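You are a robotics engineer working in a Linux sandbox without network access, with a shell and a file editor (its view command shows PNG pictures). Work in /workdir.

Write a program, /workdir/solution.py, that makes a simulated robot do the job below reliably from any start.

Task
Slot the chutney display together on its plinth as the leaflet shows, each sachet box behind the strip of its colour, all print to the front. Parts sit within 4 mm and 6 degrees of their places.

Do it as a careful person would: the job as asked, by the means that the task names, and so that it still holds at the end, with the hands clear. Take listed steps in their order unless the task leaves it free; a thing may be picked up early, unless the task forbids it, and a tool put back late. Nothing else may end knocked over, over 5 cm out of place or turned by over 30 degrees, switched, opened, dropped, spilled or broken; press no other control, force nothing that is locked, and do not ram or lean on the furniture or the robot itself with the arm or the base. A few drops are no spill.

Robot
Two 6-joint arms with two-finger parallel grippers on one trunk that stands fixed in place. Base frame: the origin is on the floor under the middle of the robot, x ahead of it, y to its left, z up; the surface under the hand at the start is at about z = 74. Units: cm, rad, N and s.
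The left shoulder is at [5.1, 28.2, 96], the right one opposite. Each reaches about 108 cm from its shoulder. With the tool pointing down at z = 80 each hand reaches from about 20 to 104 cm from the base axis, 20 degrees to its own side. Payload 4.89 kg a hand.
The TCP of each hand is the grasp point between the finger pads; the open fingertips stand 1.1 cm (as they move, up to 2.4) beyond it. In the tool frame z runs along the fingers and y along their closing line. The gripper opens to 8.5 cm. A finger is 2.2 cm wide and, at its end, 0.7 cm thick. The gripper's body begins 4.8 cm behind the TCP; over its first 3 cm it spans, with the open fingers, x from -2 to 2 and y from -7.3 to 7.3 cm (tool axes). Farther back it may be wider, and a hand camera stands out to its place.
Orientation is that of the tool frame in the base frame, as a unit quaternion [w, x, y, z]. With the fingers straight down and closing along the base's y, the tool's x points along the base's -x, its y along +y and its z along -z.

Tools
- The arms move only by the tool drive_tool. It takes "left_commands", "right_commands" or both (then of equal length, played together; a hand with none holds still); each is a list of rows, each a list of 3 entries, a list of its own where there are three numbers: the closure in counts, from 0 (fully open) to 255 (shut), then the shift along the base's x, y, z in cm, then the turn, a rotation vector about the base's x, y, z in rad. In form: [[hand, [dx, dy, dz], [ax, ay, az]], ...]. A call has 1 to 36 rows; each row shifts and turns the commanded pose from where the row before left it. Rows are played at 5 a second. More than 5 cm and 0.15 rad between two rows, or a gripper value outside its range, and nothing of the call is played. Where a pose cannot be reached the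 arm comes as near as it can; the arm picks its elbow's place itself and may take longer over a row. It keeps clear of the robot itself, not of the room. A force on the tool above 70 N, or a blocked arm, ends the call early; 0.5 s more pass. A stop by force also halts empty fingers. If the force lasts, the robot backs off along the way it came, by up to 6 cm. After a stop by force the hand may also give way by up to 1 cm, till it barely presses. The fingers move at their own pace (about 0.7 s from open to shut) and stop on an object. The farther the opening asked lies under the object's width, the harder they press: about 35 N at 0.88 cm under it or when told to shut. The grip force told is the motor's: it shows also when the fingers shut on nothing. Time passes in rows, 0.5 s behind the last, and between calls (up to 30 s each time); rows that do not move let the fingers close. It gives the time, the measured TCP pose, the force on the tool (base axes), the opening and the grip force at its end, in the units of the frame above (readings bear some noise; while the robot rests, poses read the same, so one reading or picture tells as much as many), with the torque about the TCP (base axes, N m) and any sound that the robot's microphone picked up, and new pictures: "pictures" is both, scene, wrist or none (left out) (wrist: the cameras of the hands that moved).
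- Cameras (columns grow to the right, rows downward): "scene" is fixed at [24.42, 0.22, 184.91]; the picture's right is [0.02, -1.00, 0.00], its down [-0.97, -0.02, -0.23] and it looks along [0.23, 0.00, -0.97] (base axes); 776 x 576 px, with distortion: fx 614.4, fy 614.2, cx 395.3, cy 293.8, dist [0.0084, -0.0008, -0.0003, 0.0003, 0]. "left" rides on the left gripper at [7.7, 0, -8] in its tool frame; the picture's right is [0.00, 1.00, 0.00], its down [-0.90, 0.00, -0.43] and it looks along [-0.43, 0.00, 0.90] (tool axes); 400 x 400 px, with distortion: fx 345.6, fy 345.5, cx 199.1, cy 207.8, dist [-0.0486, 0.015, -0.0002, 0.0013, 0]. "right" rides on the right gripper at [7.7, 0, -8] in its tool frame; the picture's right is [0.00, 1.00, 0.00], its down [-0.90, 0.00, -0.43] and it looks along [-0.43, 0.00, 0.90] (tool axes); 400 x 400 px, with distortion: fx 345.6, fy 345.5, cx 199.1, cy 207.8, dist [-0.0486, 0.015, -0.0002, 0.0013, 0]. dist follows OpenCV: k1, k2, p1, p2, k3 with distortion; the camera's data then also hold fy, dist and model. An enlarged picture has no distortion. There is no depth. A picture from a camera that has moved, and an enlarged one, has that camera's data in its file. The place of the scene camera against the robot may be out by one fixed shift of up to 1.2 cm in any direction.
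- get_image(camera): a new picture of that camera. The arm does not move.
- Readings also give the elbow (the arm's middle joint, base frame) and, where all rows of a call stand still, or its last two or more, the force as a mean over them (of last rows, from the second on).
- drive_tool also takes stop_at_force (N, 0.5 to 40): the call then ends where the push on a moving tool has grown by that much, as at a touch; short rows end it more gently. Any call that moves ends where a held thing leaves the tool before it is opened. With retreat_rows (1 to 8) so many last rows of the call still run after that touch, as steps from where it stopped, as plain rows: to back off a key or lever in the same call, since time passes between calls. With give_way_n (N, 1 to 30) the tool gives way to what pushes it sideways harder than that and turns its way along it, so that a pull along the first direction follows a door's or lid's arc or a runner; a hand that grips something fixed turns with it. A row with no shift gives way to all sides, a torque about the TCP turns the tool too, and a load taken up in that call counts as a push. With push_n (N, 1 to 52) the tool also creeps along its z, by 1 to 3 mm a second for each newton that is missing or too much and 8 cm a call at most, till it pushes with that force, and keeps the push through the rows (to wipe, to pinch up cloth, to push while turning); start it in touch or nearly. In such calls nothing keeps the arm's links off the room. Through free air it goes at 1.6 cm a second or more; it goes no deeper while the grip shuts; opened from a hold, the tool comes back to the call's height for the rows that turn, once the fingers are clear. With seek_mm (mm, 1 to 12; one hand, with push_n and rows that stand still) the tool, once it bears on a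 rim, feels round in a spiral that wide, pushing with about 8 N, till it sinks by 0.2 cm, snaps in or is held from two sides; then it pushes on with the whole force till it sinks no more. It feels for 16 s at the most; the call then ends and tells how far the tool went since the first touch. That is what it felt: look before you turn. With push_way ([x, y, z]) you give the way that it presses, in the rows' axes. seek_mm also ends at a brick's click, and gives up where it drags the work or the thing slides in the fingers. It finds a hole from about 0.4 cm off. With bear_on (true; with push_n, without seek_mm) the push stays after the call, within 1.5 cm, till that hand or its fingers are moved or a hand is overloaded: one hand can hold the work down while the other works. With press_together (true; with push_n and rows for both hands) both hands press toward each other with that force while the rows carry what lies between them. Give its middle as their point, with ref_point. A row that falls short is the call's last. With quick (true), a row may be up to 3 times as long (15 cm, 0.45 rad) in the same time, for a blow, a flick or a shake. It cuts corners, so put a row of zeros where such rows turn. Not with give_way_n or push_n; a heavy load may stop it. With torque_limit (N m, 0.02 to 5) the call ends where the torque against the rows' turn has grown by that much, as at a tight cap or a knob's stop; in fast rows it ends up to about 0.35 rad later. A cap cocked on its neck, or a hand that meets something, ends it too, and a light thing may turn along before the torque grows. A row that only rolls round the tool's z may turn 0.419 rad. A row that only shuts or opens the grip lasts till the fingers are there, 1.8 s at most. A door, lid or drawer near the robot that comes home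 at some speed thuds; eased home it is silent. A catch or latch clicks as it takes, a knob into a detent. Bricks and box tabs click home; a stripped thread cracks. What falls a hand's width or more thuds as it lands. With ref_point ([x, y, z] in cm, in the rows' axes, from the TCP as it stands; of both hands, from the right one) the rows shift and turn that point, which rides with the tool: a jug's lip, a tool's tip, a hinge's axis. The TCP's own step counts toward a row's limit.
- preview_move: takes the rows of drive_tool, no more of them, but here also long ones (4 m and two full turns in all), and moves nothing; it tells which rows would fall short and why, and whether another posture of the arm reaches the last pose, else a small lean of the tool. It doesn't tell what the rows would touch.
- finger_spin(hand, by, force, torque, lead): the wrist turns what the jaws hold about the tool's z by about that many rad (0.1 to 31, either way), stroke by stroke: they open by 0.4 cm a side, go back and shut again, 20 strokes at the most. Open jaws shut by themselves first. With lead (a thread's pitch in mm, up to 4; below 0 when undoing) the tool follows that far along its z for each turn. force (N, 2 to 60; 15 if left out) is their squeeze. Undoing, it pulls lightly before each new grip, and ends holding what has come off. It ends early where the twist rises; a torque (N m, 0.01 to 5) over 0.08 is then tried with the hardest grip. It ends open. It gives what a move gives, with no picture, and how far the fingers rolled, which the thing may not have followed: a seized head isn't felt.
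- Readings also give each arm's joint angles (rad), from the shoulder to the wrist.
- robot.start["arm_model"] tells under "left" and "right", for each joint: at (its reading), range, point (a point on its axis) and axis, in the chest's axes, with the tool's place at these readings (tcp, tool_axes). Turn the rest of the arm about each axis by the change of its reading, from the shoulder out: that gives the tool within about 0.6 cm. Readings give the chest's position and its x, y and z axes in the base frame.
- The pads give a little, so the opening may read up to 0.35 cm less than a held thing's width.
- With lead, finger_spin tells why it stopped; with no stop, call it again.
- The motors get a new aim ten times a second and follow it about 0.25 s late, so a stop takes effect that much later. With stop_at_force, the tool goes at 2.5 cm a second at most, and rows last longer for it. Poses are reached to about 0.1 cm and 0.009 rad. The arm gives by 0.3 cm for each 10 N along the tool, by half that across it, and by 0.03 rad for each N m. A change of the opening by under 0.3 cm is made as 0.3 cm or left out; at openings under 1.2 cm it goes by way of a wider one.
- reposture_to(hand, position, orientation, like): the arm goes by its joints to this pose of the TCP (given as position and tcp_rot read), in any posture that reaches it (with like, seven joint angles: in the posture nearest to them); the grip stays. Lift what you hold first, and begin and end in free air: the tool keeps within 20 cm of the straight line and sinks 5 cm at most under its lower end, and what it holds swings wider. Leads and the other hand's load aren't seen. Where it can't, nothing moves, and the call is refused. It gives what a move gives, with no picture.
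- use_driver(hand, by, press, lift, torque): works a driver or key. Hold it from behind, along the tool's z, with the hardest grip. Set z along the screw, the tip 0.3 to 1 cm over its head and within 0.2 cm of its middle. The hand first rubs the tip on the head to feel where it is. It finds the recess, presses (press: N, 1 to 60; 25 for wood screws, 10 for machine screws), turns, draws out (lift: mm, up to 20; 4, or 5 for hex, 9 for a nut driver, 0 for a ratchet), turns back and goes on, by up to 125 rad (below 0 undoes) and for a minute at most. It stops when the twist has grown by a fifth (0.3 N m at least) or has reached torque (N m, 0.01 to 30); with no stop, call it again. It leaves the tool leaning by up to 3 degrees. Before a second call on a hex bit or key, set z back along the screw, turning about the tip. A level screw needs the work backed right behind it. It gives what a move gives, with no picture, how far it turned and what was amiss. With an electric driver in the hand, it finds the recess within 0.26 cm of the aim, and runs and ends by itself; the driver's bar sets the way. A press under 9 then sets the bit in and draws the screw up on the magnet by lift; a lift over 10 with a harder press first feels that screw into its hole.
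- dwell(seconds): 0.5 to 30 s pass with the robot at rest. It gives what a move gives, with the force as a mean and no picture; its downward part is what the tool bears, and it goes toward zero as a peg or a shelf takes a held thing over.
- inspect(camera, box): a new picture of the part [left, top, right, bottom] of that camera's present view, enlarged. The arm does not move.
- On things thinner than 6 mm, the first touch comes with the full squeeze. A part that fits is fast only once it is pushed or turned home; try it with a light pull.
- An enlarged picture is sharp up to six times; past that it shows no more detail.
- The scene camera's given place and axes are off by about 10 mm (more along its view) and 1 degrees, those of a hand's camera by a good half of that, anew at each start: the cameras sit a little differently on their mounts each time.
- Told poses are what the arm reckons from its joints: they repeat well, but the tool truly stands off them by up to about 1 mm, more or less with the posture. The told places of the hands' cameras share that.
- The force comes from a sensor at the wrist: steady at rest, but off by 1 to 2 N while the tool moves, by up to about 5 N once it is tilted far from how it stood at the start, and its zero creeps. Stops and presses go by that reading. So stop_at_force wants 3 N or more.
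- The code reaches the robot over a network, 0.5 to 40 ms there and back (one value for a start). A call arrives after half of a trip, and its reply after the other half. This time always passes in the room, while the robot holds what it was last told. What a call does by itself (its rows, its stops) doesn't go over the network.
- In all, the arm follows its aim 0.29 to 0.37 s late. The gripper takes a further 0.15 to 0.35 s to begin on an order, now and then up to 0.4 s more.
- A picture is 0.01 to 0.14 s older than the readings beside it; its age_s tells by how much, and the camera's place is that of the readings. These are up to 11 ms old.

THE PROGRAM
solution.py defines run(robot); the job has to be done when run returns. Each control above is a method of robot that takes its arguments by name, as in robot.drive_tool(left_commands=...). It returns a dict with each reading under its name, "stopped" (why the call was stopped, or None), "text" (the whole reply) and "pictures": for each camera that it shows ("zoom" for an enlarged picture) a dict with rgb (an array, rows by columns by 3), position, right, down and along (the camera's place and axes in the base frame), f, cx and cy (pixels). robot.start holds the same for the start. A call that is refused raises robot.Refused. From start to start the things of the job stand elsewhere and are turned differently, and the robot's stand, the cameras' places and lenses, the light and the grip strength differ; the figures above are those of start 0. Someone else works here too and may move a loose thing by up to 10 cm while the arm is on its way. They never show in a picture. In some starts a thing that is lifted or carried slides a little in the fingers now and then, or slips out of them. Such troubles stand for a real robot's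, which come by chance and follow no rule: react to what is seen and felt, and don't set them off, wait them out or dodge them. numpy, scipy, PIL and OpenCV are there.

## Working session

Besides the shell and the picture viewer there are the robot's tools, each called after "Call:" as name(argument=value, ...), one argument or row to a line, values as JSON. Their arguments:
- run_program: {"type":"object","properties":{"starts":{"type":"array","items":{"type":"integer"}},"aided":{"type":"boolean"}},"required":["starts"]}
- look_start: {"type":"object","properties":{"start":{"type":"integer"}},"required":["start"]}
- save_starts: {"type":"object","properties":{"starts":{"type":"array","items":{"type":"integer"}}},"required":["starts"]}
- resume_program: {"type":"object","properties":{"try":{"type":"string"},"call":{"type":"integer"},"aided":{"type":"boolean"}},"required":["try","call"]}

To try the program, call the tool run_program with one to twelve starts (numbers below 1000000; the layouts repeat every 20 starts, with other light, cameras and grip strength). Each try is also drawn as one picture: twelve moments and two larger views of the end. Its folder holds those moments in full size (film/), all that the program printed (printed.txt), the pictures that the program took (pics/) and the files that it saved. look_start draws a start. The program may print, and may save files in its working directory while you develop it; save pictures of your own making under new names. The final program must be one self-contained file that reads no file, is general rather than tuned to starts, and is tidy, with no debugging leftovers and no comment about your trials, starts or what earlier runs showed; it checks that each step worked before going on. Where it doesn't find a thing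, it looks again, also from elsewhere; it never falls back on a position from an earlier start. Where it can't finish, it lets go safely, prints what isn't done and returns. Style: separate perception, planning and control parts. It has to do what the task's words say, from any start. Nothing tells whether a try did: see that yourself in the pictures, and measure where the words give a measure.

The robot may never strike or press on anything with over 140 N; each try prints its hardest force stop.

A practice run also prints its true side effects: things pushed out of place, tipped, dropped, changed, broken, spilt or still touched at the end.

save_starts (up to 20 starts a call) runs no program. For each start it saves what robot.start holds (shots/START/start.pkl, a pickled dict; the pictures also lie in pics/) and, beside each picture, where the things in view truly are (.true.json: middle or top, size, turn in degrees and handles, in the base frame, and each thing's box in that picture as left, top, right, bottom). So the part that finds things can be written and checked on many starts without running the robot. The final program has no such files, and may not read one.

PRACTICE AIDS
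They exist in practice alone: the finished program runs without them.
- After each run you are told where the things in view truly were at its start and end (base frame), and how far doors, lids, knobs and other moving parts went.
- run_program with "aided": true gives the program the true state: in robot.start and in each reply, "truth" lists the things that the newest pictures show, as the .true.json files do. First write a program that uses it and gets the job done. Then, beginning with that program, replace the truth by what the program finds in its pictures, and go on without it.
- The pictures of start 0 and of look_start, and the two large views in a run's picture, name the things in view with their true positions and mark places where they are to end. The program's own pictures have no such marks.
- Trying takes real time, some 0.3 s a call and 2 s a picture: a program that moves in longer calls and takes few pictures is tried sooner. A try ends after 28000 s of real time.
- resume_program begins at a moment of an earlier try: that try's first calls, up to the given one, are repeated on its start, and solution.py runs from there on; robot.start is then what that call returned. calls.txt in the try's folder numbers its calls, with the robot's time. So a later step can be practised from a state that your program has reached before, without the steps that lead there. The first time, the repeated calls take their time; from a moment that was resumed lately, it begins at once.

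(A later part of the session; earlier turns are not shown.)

View /tmp/m0.png

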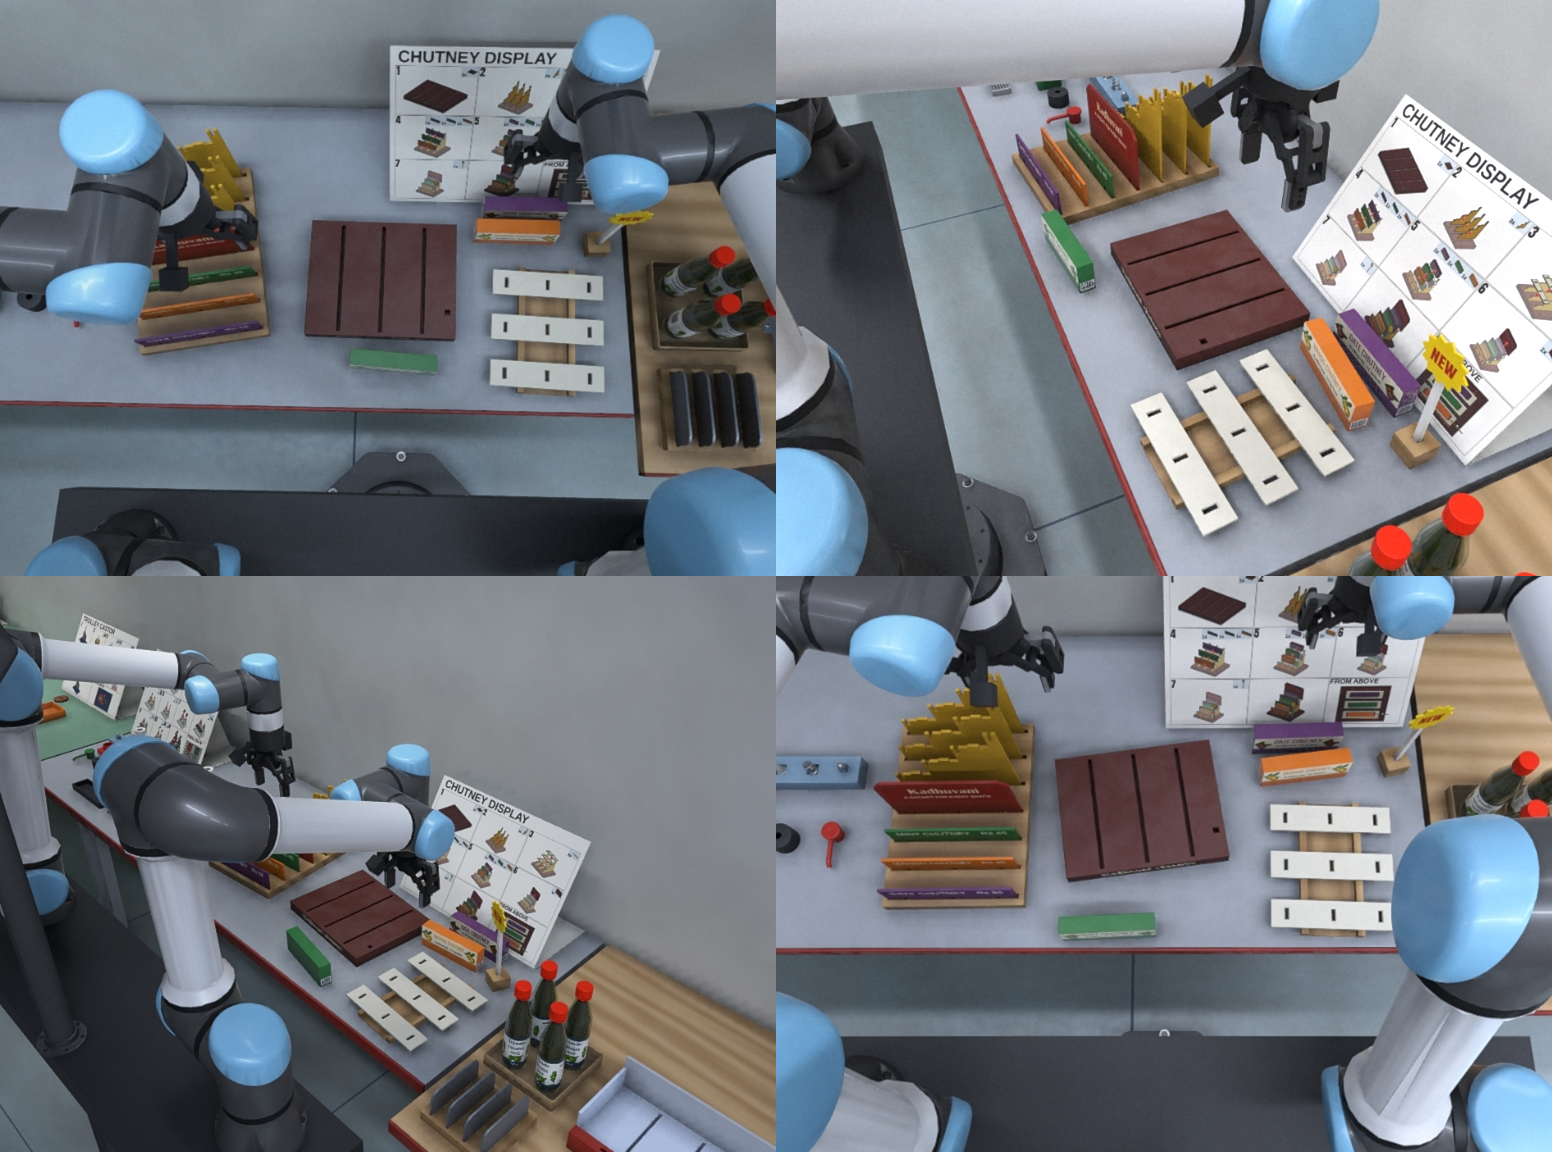

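View /tmp/m4.png

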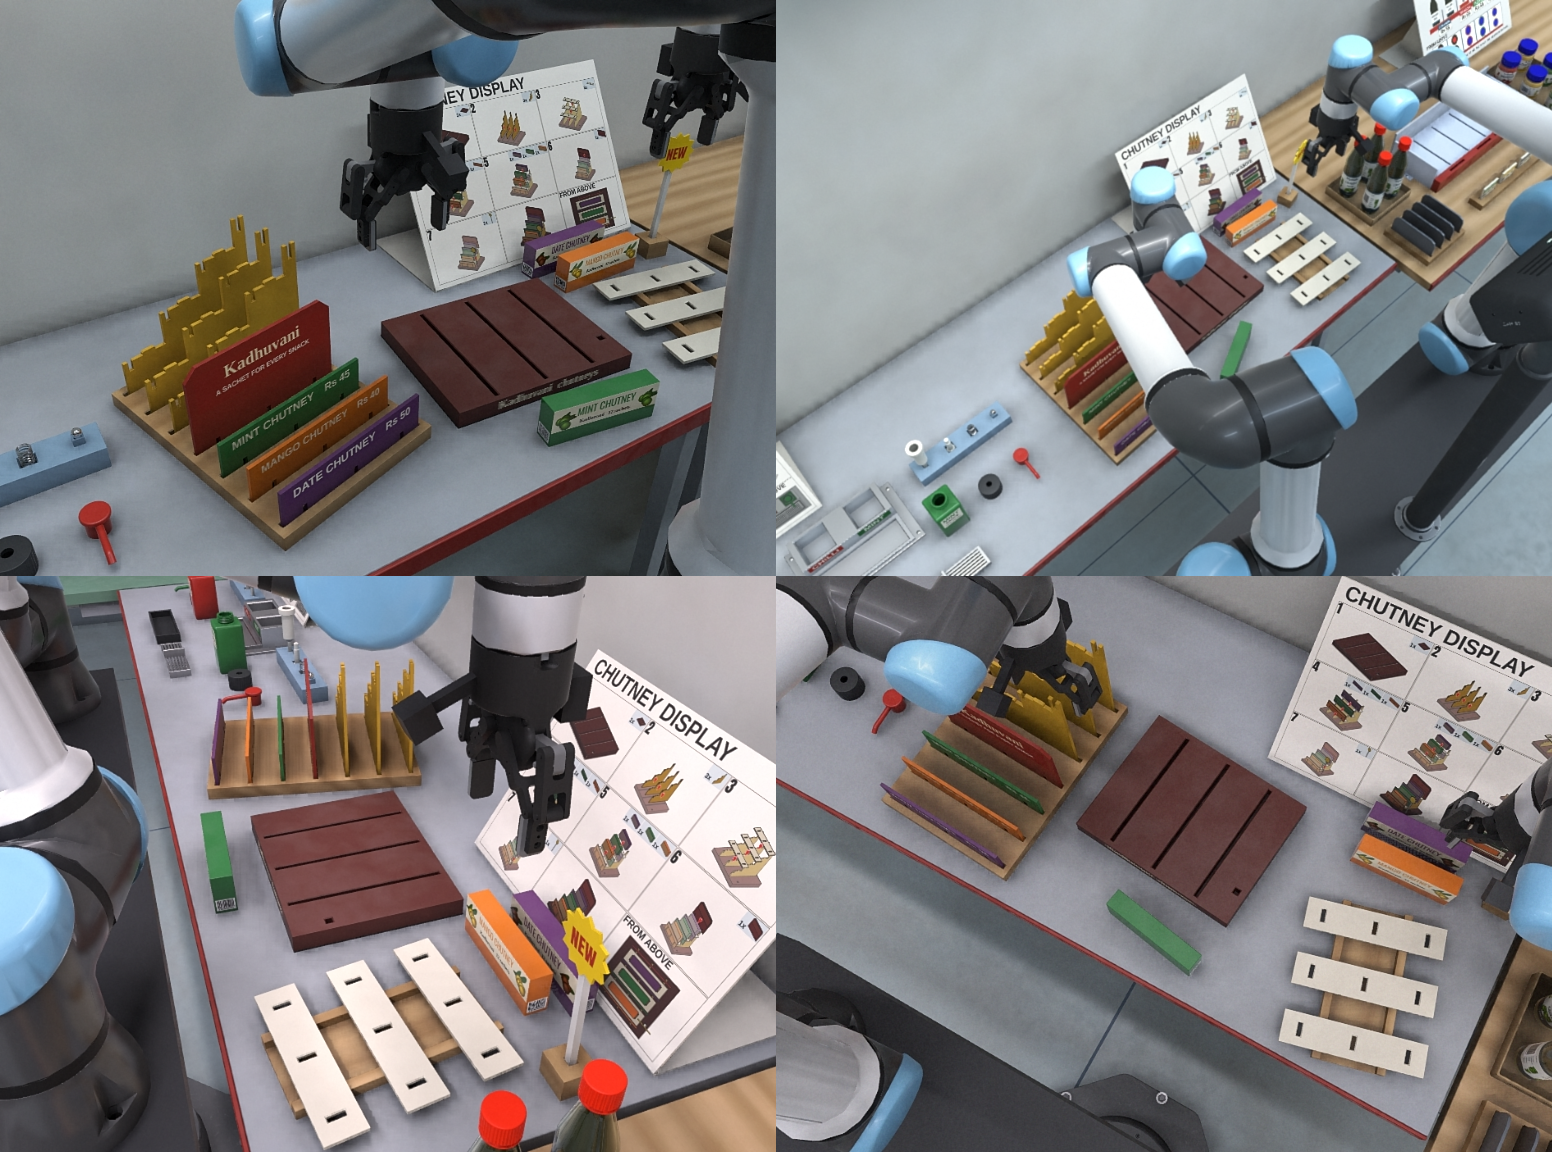

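View /tmp/m8.png

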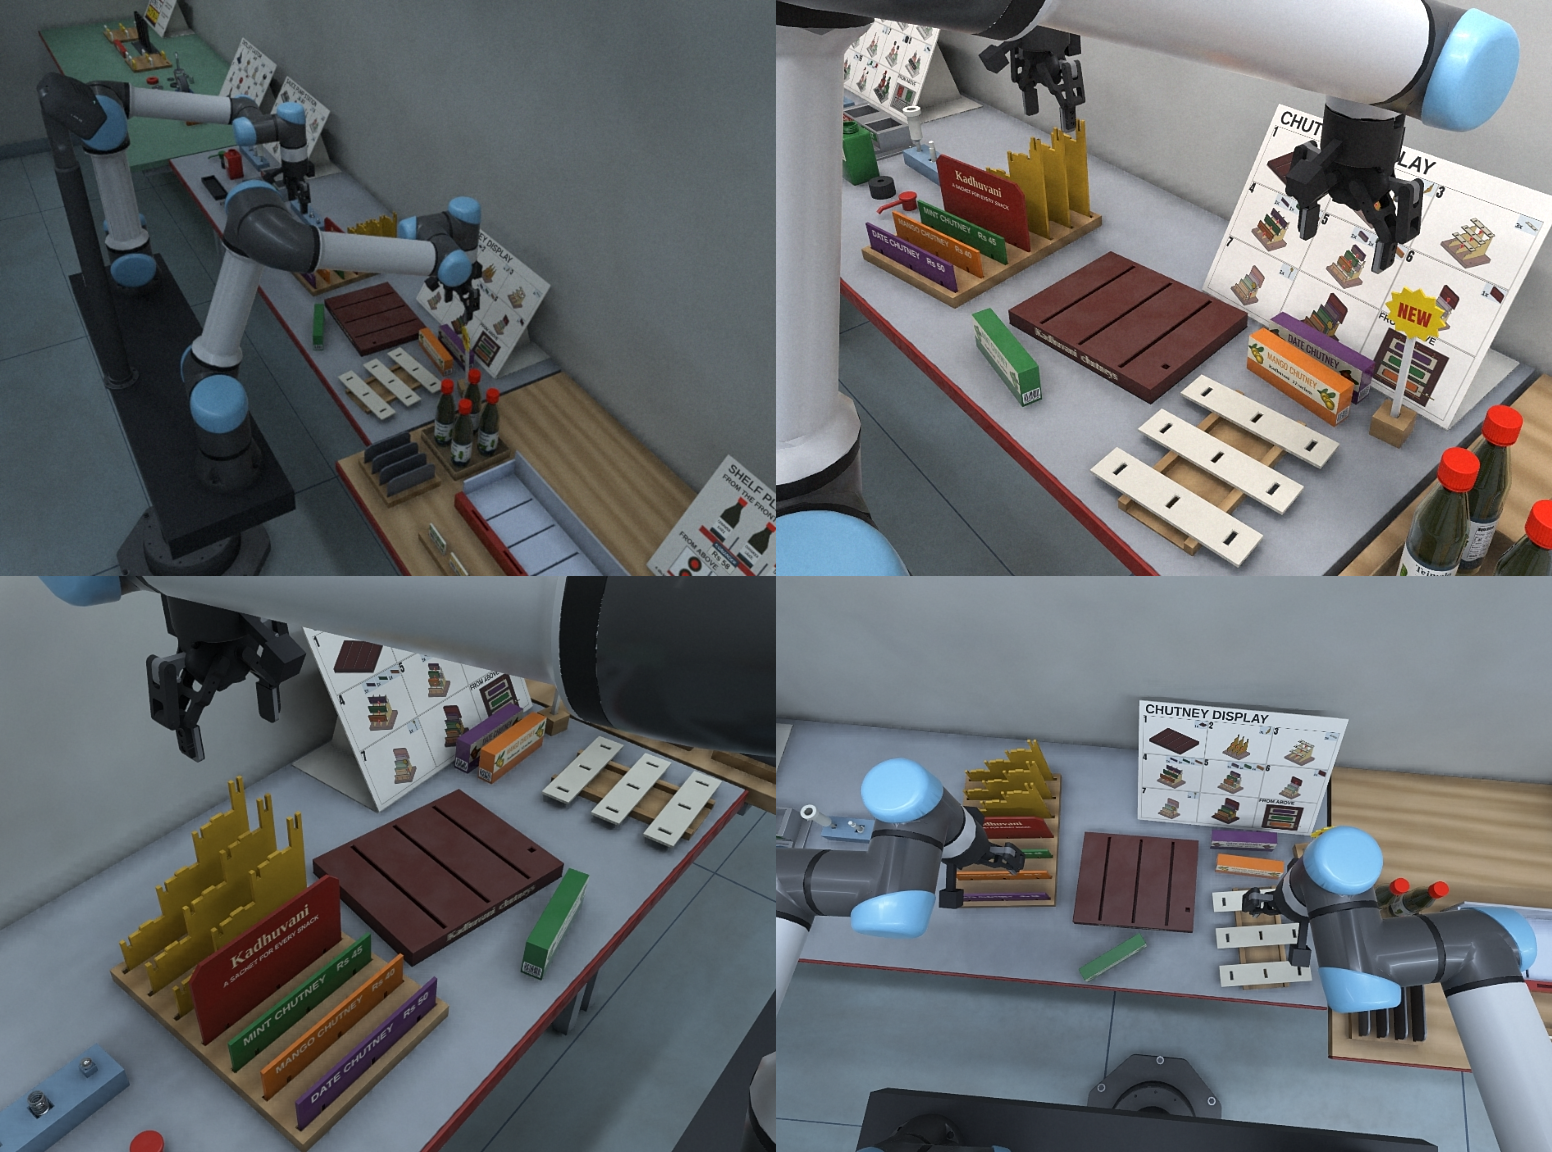

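```bash
cd /workdir; python3 -c "
import json,pickle
for s in range(20):
    T={}
    for c in ['scene','left','right']:
        d=json.load(open(f'shots/{s}/pics/000_{c}.true.json'))
        for t in d['things']: T[(t['name'],tuple(t['centre']))]=t
    st=pickle.load(open(f'shots/{s}/start.pkl','rb'))
    def g(n):
        l=sorted([t for k,t in T.items() if n in k[0]],key=lambda t:t['centre'][0])
        return ' '.join('(%.0f,%.0f,%.0f)'%(t['centre'][0],t['centre'][1],t['yaw']) for t in l[:1] if 1) if l else '-'
    print(s,'z',[t['foot_top_z'][0] for k,t in T.items() if 'plinth' in k[0]],' '.join(n+g(n) for n in ['plinth','header','purple','orange','green','tread','mint','mango','date','star','leaflet']), set(k[0] for k in T)-set('display plinth,red header board,purple front strip,orange front strip,green front strip,display tread,mint sachet box,mango sachet box,date sachet box,star flag,leaflet,stepped rib,tread rest,board stand,flag foot'.split(',')))
"
```

```text
0 z [74.0] plinth(54,4,-91) header(57,38,-80) purple(43,36,-80) orange(48,36,-80) green(52,37,-80) tread(37,-26,-93) mint(38,2,-94) mango(63,-20,-91) date(68,-22,-90) star(61,-36,-88) leaflet(79,-18,-90) set()
1 z [74.0] plinth(59,-7,-89) header(57,29,-85) purple(42,28,-85) orange(47,28,-85) green(52,29,-85) tread(42,-35,-86) mint(41,7,-85) mango(67,-32,-97) date(72,-32,-90) star(70,-45,-88) leaflet- set()
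2 z [74.0] plinth(60,-6,-96) header(65,28,-85) purple(50,27,-85) orange(55,28,-85) green(60,28,-85) tread(41,-34,-94) mint(41,-10,79) mango(66,-30,-85) date(72,-32,-90) star(66,-43,-115) leaflet- set()
3 z [74.0] plinth(54,2,-82) header(54,33,-89) purple(39,33,-89) orange(44,33,-89) green(49,33,-89) tread(36,-29,-92) mint(33,7,-87) mango(61,-26,-83) date(67,-24,-88) star(62,-41,-77) leaflet(80,-23,-90) set()
4 z [74.0] plinth(58,3,-95) header(61,37,-74) purple(47,33,-74) orange(52,34,-74) green(56,36,-74) tread(42,-25,-99) mint(40,3,-99) mango(66,-22,-89) date(72,-20,-89) star(67,-35,-100) leaflet- set()
5 z [74.0] plinth(62,-6,-88) header(57,24,-88) purple(42,24,-88) orange(47,24,-88) green(52,24,-88) tread(43,-33,-92) mint(42,-1,118) mango(67,-31,-93) date(72,-31,-89) star(67,-46,-75) leaflet- set()
6 z [74.0] plinth(42,-11,-91) header(45,20,-102) purple(30,24,-102) orange(35,22,-102) green(40,21,-102) tread(28,-41,-84) mint(25,-7,-94) mango(53,-35,-89) date(58,-37,-90) star(51,-51,-88) leaflet- set()
7 z [74.0] plinth(60,14,-96) header(56,44,-94) purple(41,44,-94) orange(46,44,-94) green(51,44,-94) tread(42,-22,-76) mint(42,10,80) mango(67,-18,-89) date(72,-17,-90) star(70,-32,-93) leaflet- set()
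8 z [74.0] plinth(64,-2,-92) header(69,30,-86) purple(54,29,-86) orange(59,29,-86) green(64,30,-86) tread(46,-31,-82) mint(47,-0,-116) mango(71,-26,-94) date(77,-27,-92) star(71,-41,-107) leaflet- set()
9 z [74.0] plinth(61,-6,-83) header(59,29,-81) purple(44,26,-81) orange(49,27,-81) green(54,28,-81) tread(42,-35,-82) mint(42,-3,-99) mango(67,-32,-92) date(72,-31,-90) star(69,-44,-81) leaflet- set()
10 z [74.0] plinth(60,3,-101) header(60,32,-91) purple(45,32,-91) orange(50,32,-91) green(55,32,-91) tread(40,-33,-86) mint(41,2,-78) mango(68,-27,-89) date(72,-27,-90) star(68,-40,-103) leaflet- set()
11 z [74.0] plinth(65,8,-89) header(73,40,-84) purple(58,38,-84) orange(63,39,-84) green(68,39,-84) tread(46,-22,-81) mint(47,12,-54) mango(70,-17,-92) date(76,-15,-87) star(75,-30,-77) leaflet- set()
12 z [74.0] plinth(63,-1,-95) header(72,34,-90) purple(57,34,-90) orange(62,34,-90) green(67,34,-90) tread(47,-32,-92) mint(46,-4,-92) mango(72,-26,-96) date(78,-27,-90) star(73,-40,-55) leaflet- set()
13 z [74.0] plinth(56,-0,-93) header(53,31,-106) purple(39,35,-106) orange(44,33,-106) green(49,32,-106) tread(38,-29,-98) mint(38,-5,113) mango(63,-25,-89) date(68,-27,-90) star(62,-41,-77) leaflet(79,-23,-90) set()
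14 z [74.0] plinth(66,9,-91) header(64,37,-88) purple(49,37,-88) orange(54,37,-88) green(59,37,-88) tread(46,-17,-98) mint(47,13,-93) mango(72,-14,-88) date(77,-18,-90) star(72,-30,-68) leaflet- set()
15 z [74.0] plinth(58,-4,-94) header(55,28,-101) purple(40,31,-101) orange(45,30,-101) green(50,29,-101) tread(43,-34,-101) mint(41,0,-103) mango(68,-29,-88) date(72,-32,-90) star(68,-45,-76) leaflet- {'coriander sauce bottle'}
16 z [74.0] plinth(60,-6,-93) header(56,24,-84) purple(41,22,-84) orange(46,22,-84) green(51,23,-84) tread(40,-33,-88) mint(42,-8,-61) mango(66,-30,-94) date(72,-32,-90) star(64,-46,-104) leaflet- set()
17 z [74.0] plinth(58,0,-90) header(59,28,-90) purple(44,28,-90) orange(49,28,-90) green(54,28,-90) tread(40,-28,-91) mint(42,-0,-90) mango(67,-24,-93) date(72,-27,-89) star(64,-40,-88) leaflet- set()
18 z [74.0] plinth(65,5,-92) header(63,34,-97) purple(48,36,-97) orange(53,35,-97) green(58,34,-97) tread(48,-27,-91) mint(45,10,-80) mango(73,-20,-91) date(78,-22,-90) star(75,-36,-89) leaflet- set()
19 z [74.0] plinth(56,-7,-84) header(57,22,-92) purple(42,23,-92) orange(47,23,-92) green(52,23,-92) tread(38,-36,-87) mint(36,-6,-84) mango(62,-32,-92) date(68,-37,-90) star(63,-49,-78) leaflet- set()
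```

```bash
cd /workdir; cat > solution.py <<'EOF'
import numpy as np, cv2, pickle
from scipy.spatial.transform import Rotation as Rot
def R_of(q): return Rot.from_quat([q[1],q[2],q[3],q[0]])
def run(robot):
    st={'r':robot.start}
    def save(name,p):
        cv2.imwrite(name+'.png',p['rgb'][:,:,::-1]); pickle.dump(p,open(name+'.pkl','wb'))
    def go(h,p,R,g=0,**k):
        r=st['r']; p0=np.array(r[h+'_position']); R0=R_of(r[h+'_tcp_rot'])
        d=np.array(p)-p0; w=(R*R0.inv()).as_rotvec()
        n=int(max(1,np.ceil(np.linalg.norm(d)/4),np.ceil(np.linalg.norm(w)/0.14)))
        rows=[[g,list(d/n),list(w/n)]]*n
        st['r']=robot.drive_tool(**{h+'_commands':rows},**k)
        print(st['r']['text'])
        return st['r']
    D=R_of([0,0,1,0])
    go('right',[45,-45,115],D)
    go('left',[40,65,115],D)
    save('s0',robot.get_image(camera='scene')['pictures']['scene'])
    for i in range(3):
        for j in range(3):
            x0=390+90*j; y0=62+46*i
            r=robot.inspect(camera='scene',box=[x0-5,y0-8,x0+95,y0+56])
            save(f'leaf{i}{j}',r['pictures']['zoom'])
    print(r['text'], {k:v for k,v in r['pictures']['zoom'].items() if k!='rgb'}, r['pictures']['zoom']['rgb'].shape)
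    R=Rot.from_euler('y',-25,degrees=True)*D
    r=go('right',[56,-18,108],R,pictures='wrist')
    save('lw',r['pictures']['right'])
EOF
```

```text
(no output)
```

Call:
run_program(
  starts=[0],
  aided=true,
)

```text
start 0: the program ran to its end; ended at 8 s after 13 calls; force stops 0; side effects: none; picture: runs/002_start0/film.png
truly, at the start (base frame, cm): display plinth middle [53.8, 4.0, 75.2], turned -91.0 degrees; stepped rib middle [62.3, 39.2, 84.0], turned -80.0 degrees; stepped rib middle [67.2, 40.1, 84.0], turned -80.0 degrees; stepped rib middle [72.1, 40.9, 84.0], turned -80.0 degrees; display tread middle [36.8, -25.5, 75.6], turned -93.0 degrees; orange front strip middle [47.5, 36.5, 77.6], turned -80.0 degrees; mango sachet box middle [63.1, -20.5, 76.8], turned -91.0 degrees; display tread middle [45.1, -25.8, 75.6], turned -93.0 degrees; green front strip middle [52.4, 37.4, 77.6], turned -80.0 degrees; mint sachet box middle [38.5, 1.6, 76.8], turned -94.0 degrees; display tread middle [53.3, -26.2, 75.6], turned -93.0 degrees; purple front strip middle [42.6, 35.6, 77.6], turned -80.0 degrees; date sachet box middle [67.5, -22.0, 76.8], turned -90.0 degrees; red header board middle [57.3, 38.3, 81.1], turned -80.0 degrees; star flag middle [60.8, -35.6, 85.2], turned -88.0 degrees; leaflet middle [79.4, -18.0, 87.3], turned -90.0 degrees
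truly, at the end (base frame, cm): display plinth middle [53.8, 4.0, 75.2], turned -91.0 degrees; stepped rib middle [62.3, 39.2, 84.0], turned -80.0 degrees; stepped rib middle [67.2, 40.1, 84.0], turned -80.0 degrees; stepped rib middle [72.1, 40.9, 84.0], turned -80.0 degrees; display tread middle [36.8, -25.5, 75.6], turned -93.0 degrees; orange front strip middle [47.5, 36.5, 77.6], turned -80.0 degrees; mango sachet box middle [63.1, -20.5, 76.8], turned -91.0 degrees; display tread middle [45.1, -25.8, 75.6], turned -93.0 degrees; green front strip middle [52.4, 37.4, 77.6], turned -80.0 degrees; mint sachet box middle [38.5, 1.6, 76.8], turned -94.0 degrees; display tread middle [53.3, -26.2, 75.6], turned -93.0 degrees; purple front strip middle [42.6, 35.6, 77.6], turned -80.0 degrees; date sachet box middle [67.5, -22.0, 76.8], turned -90.0 degrees; red header board middle [57.3, 38.3, 81.1], turned -80.0 degrees; star flag middle [60.8, -35.6, 85.2], turned -88.0 degrees; leaflet middle [79.4, -18.0, 87.3], turned -90.0 degrees
0.13, -0.01, 0.0]
left_width: 8.53
left_grip_force: 0.1
left_joint angles: [0.061, -0.099, 0.0, 1.812, 1.712, 1.569, 0.063]
left_elbow: [1.79, 41.59, 138.3]
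right_position: [44.98, -45.0, 114.94]
right_tcp_rot: [0.002, 0.0, 1.0, 0.002]
right_contact_force: [0.2, 0.4, 0.0]
right_wrist_torque: [-0.06, 0.06, -0.02]
right_width: 8.53
right_grip_force: 0.0
right_joint angles: [-0.429, -0.298, 0.0, 1.805, 1.51, 1.567, -0.429]
right_elbow: [-5.11, -36.2, 136.59]
right joints allow a turn about the tool's z of: [3.491, -2.618]
chest position: [0.0, 0.01, 96.01]
chest axes: [[1.0, -0.0001, -0.0001], [0.0001, 1.0, 0.0], [0.0001, 0.0, 1.0]]
time: 5.2
left_position: [39.97, 64.97, 115.01]
left_tcp_rot: [0.002, -0.001, 1.0, -0.002]
left_contact_force: [0.4, -0.7, 0.8]
left_wrist_torque: [0.1, 0.05, 0.01]
left_width: 8.53
left_grip_force: 0.0
left_joint angles: [-0.93, -0.246, 0.0, 1.766, 1.518, 1.566, -0.93]
left_elbow: [0.4, 33.3, 137.2]
right_position: [45.04, -45.01, 114.96]
right_tcp_rot: [0.0, 0.0, 1.0, 0.0]
right_contact_force: [-0.1, 0.5, 0.2]
right_wrist_torque: [-0.09, 0.0, 0.0]
right_width: 8.53
right_grip_force: 0.1
right_joint angles: [-0.426, -0.295, 0.0, 1.801, 1.508, 1.571, -0.426]
right_elbow: [-4.89, -36.3, 136.71]
left joints allow a turn about the tool's z of: [2.094, -3.84]
chest position: [-0.01, -0.0, 96.01]
chest axes: [[1.0, 0.0001, 0.0], [-0.0001, 1.0, 0.0002], [0.0, -0.0002, 1.0]]
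7.79 times; it has an f, cx and cy of its own {'position': array([ 24.42,   0.22, 184.91]), 'right': array([ 0.0189, -0.9998,  0.    ]), 'down': array([-0.9719, -0.0183, -0.2348]), 'along': array([ 0.2348,  0.0044, -0.972 ]), 'f': 4783.4, 'cx': -1319.4, 'cy': 1188.5, 'age_s': 0.029} (577, 776, 3)
time: 7.9
left_position: [39.98, 64.99, 114.99]
left_tcp_rot: [0.001, -0.001, 1.0, 0.0]
left_contact_force: [-0.1, -0.5, -0.6]
left_wrist_torque: [0.07, -0.01, 0.0]
left_width: 8.53
left_grip_force: 0.0
left_joint angles: [-0.929, -0.246, 0.0, 1.768, 1.522, 1.569, -0.927]
left_elbow: [0.3, 33.31, 137.21]
right_position: [55.98, -17.95, 108.01]
right_tcp_rot: [0.214, 0.001, 0.977, -0.003]
right_contact_force: [-0.6, -0.2, 0.8]
right_wrist_torque: [0.04, -0.03, 0.04]
right_width: 8.53
right_grip_force: 0.1
right_joint angles: [0.253, -0.038, 0.0, 1.934, 2.314, 1.681, 0.232]
right_elbow: [4.3, -41.7, 138.5]
right joints allow a turn about the tool's z of: [2.793, -3.142]
chest position: [-0.02, 0.01, 96.01]
chest axes: [[1.0, 0.0001, 0.0], [-0.0001, 1.0, 0.0], [0.0, 0.0, 1.0]]
```

```bash
cd /workdir; ls runs/002_start0 runs/002_start0/*/; cd runs/002_start0; cat calls.txt; python3 -c "
import cv2,numpy as np
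ims=[cv2.imread(f'leaf{i}{j}.png') for i in range(3) for j in range(3)]
cv2.imwrite('/tmp/a.png',np.vstack([np.hstack(ims[:2]),np.hstack(ims[2:4])]))
cv2.imwrite('/tmp/b.png',np.vstack([np.hstack(ims[4:6]),np.hstack(ims[6:8])]))
"
```

```text
runs/002_start0:
calls.txt
film
film.png
leaf00.pkl
leaf00.png
leaf01.pkl
leaf01.png
leaf02.pkl
leaf02.png
leaf10.pkl
leaf10.png
leaf11.pkl
leaf11.png
leaf12.pkl
leaf12.png
leaf20.pkl
leaf20.png
leaf21.pkl
leaf21.png
leaf22.pkl
leaf22.png
lw.pkl
lw.png
pics
printed.txt
s0.pkl
s0.png
solution.py

runs/002_start0/film/:
00_0s.png
01_0s.png
02_5s.png
03_5s.png
04_5s.png
05_5s.png
06_5s.png
07_5s.png
08_5s.png
09_5s.png
10_8s.png
11_8s.png

runs/002_start0/pics/:
000_left.json
000_left.png
000_right.json
000_right.png
000_scene.json
000_scene.png
004_scene.json
004_scene.png
005_zoom.json
005_zoom.png
006_zoom.json
006_zoom.png
007_zoom.json
007_zoom.png
008_zoom.json
008_zoom.png
009_zoom.json
009_zoom.png
010_zoom.json
010_zoom.png
011_zoom.json
011_zoom.png
012_zoom.json
012_zoom.png
013_zoom.json
013_zoom.png
014_right.json
014_right.png
1 2.4 s drive_tool
2 5.2 s drive_tool
3 5.2 s get_image
4 5.3 s inspect
5 5.3 s inspect
6 5.4 s inspect
7 5.4 s inspect
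8 5.5 s inspect
9 5.5 s inspect
10 5.5 s inspect
11 5.6 s inspect
12 5.6 s inspect
13 7.9 s drive_tool
```

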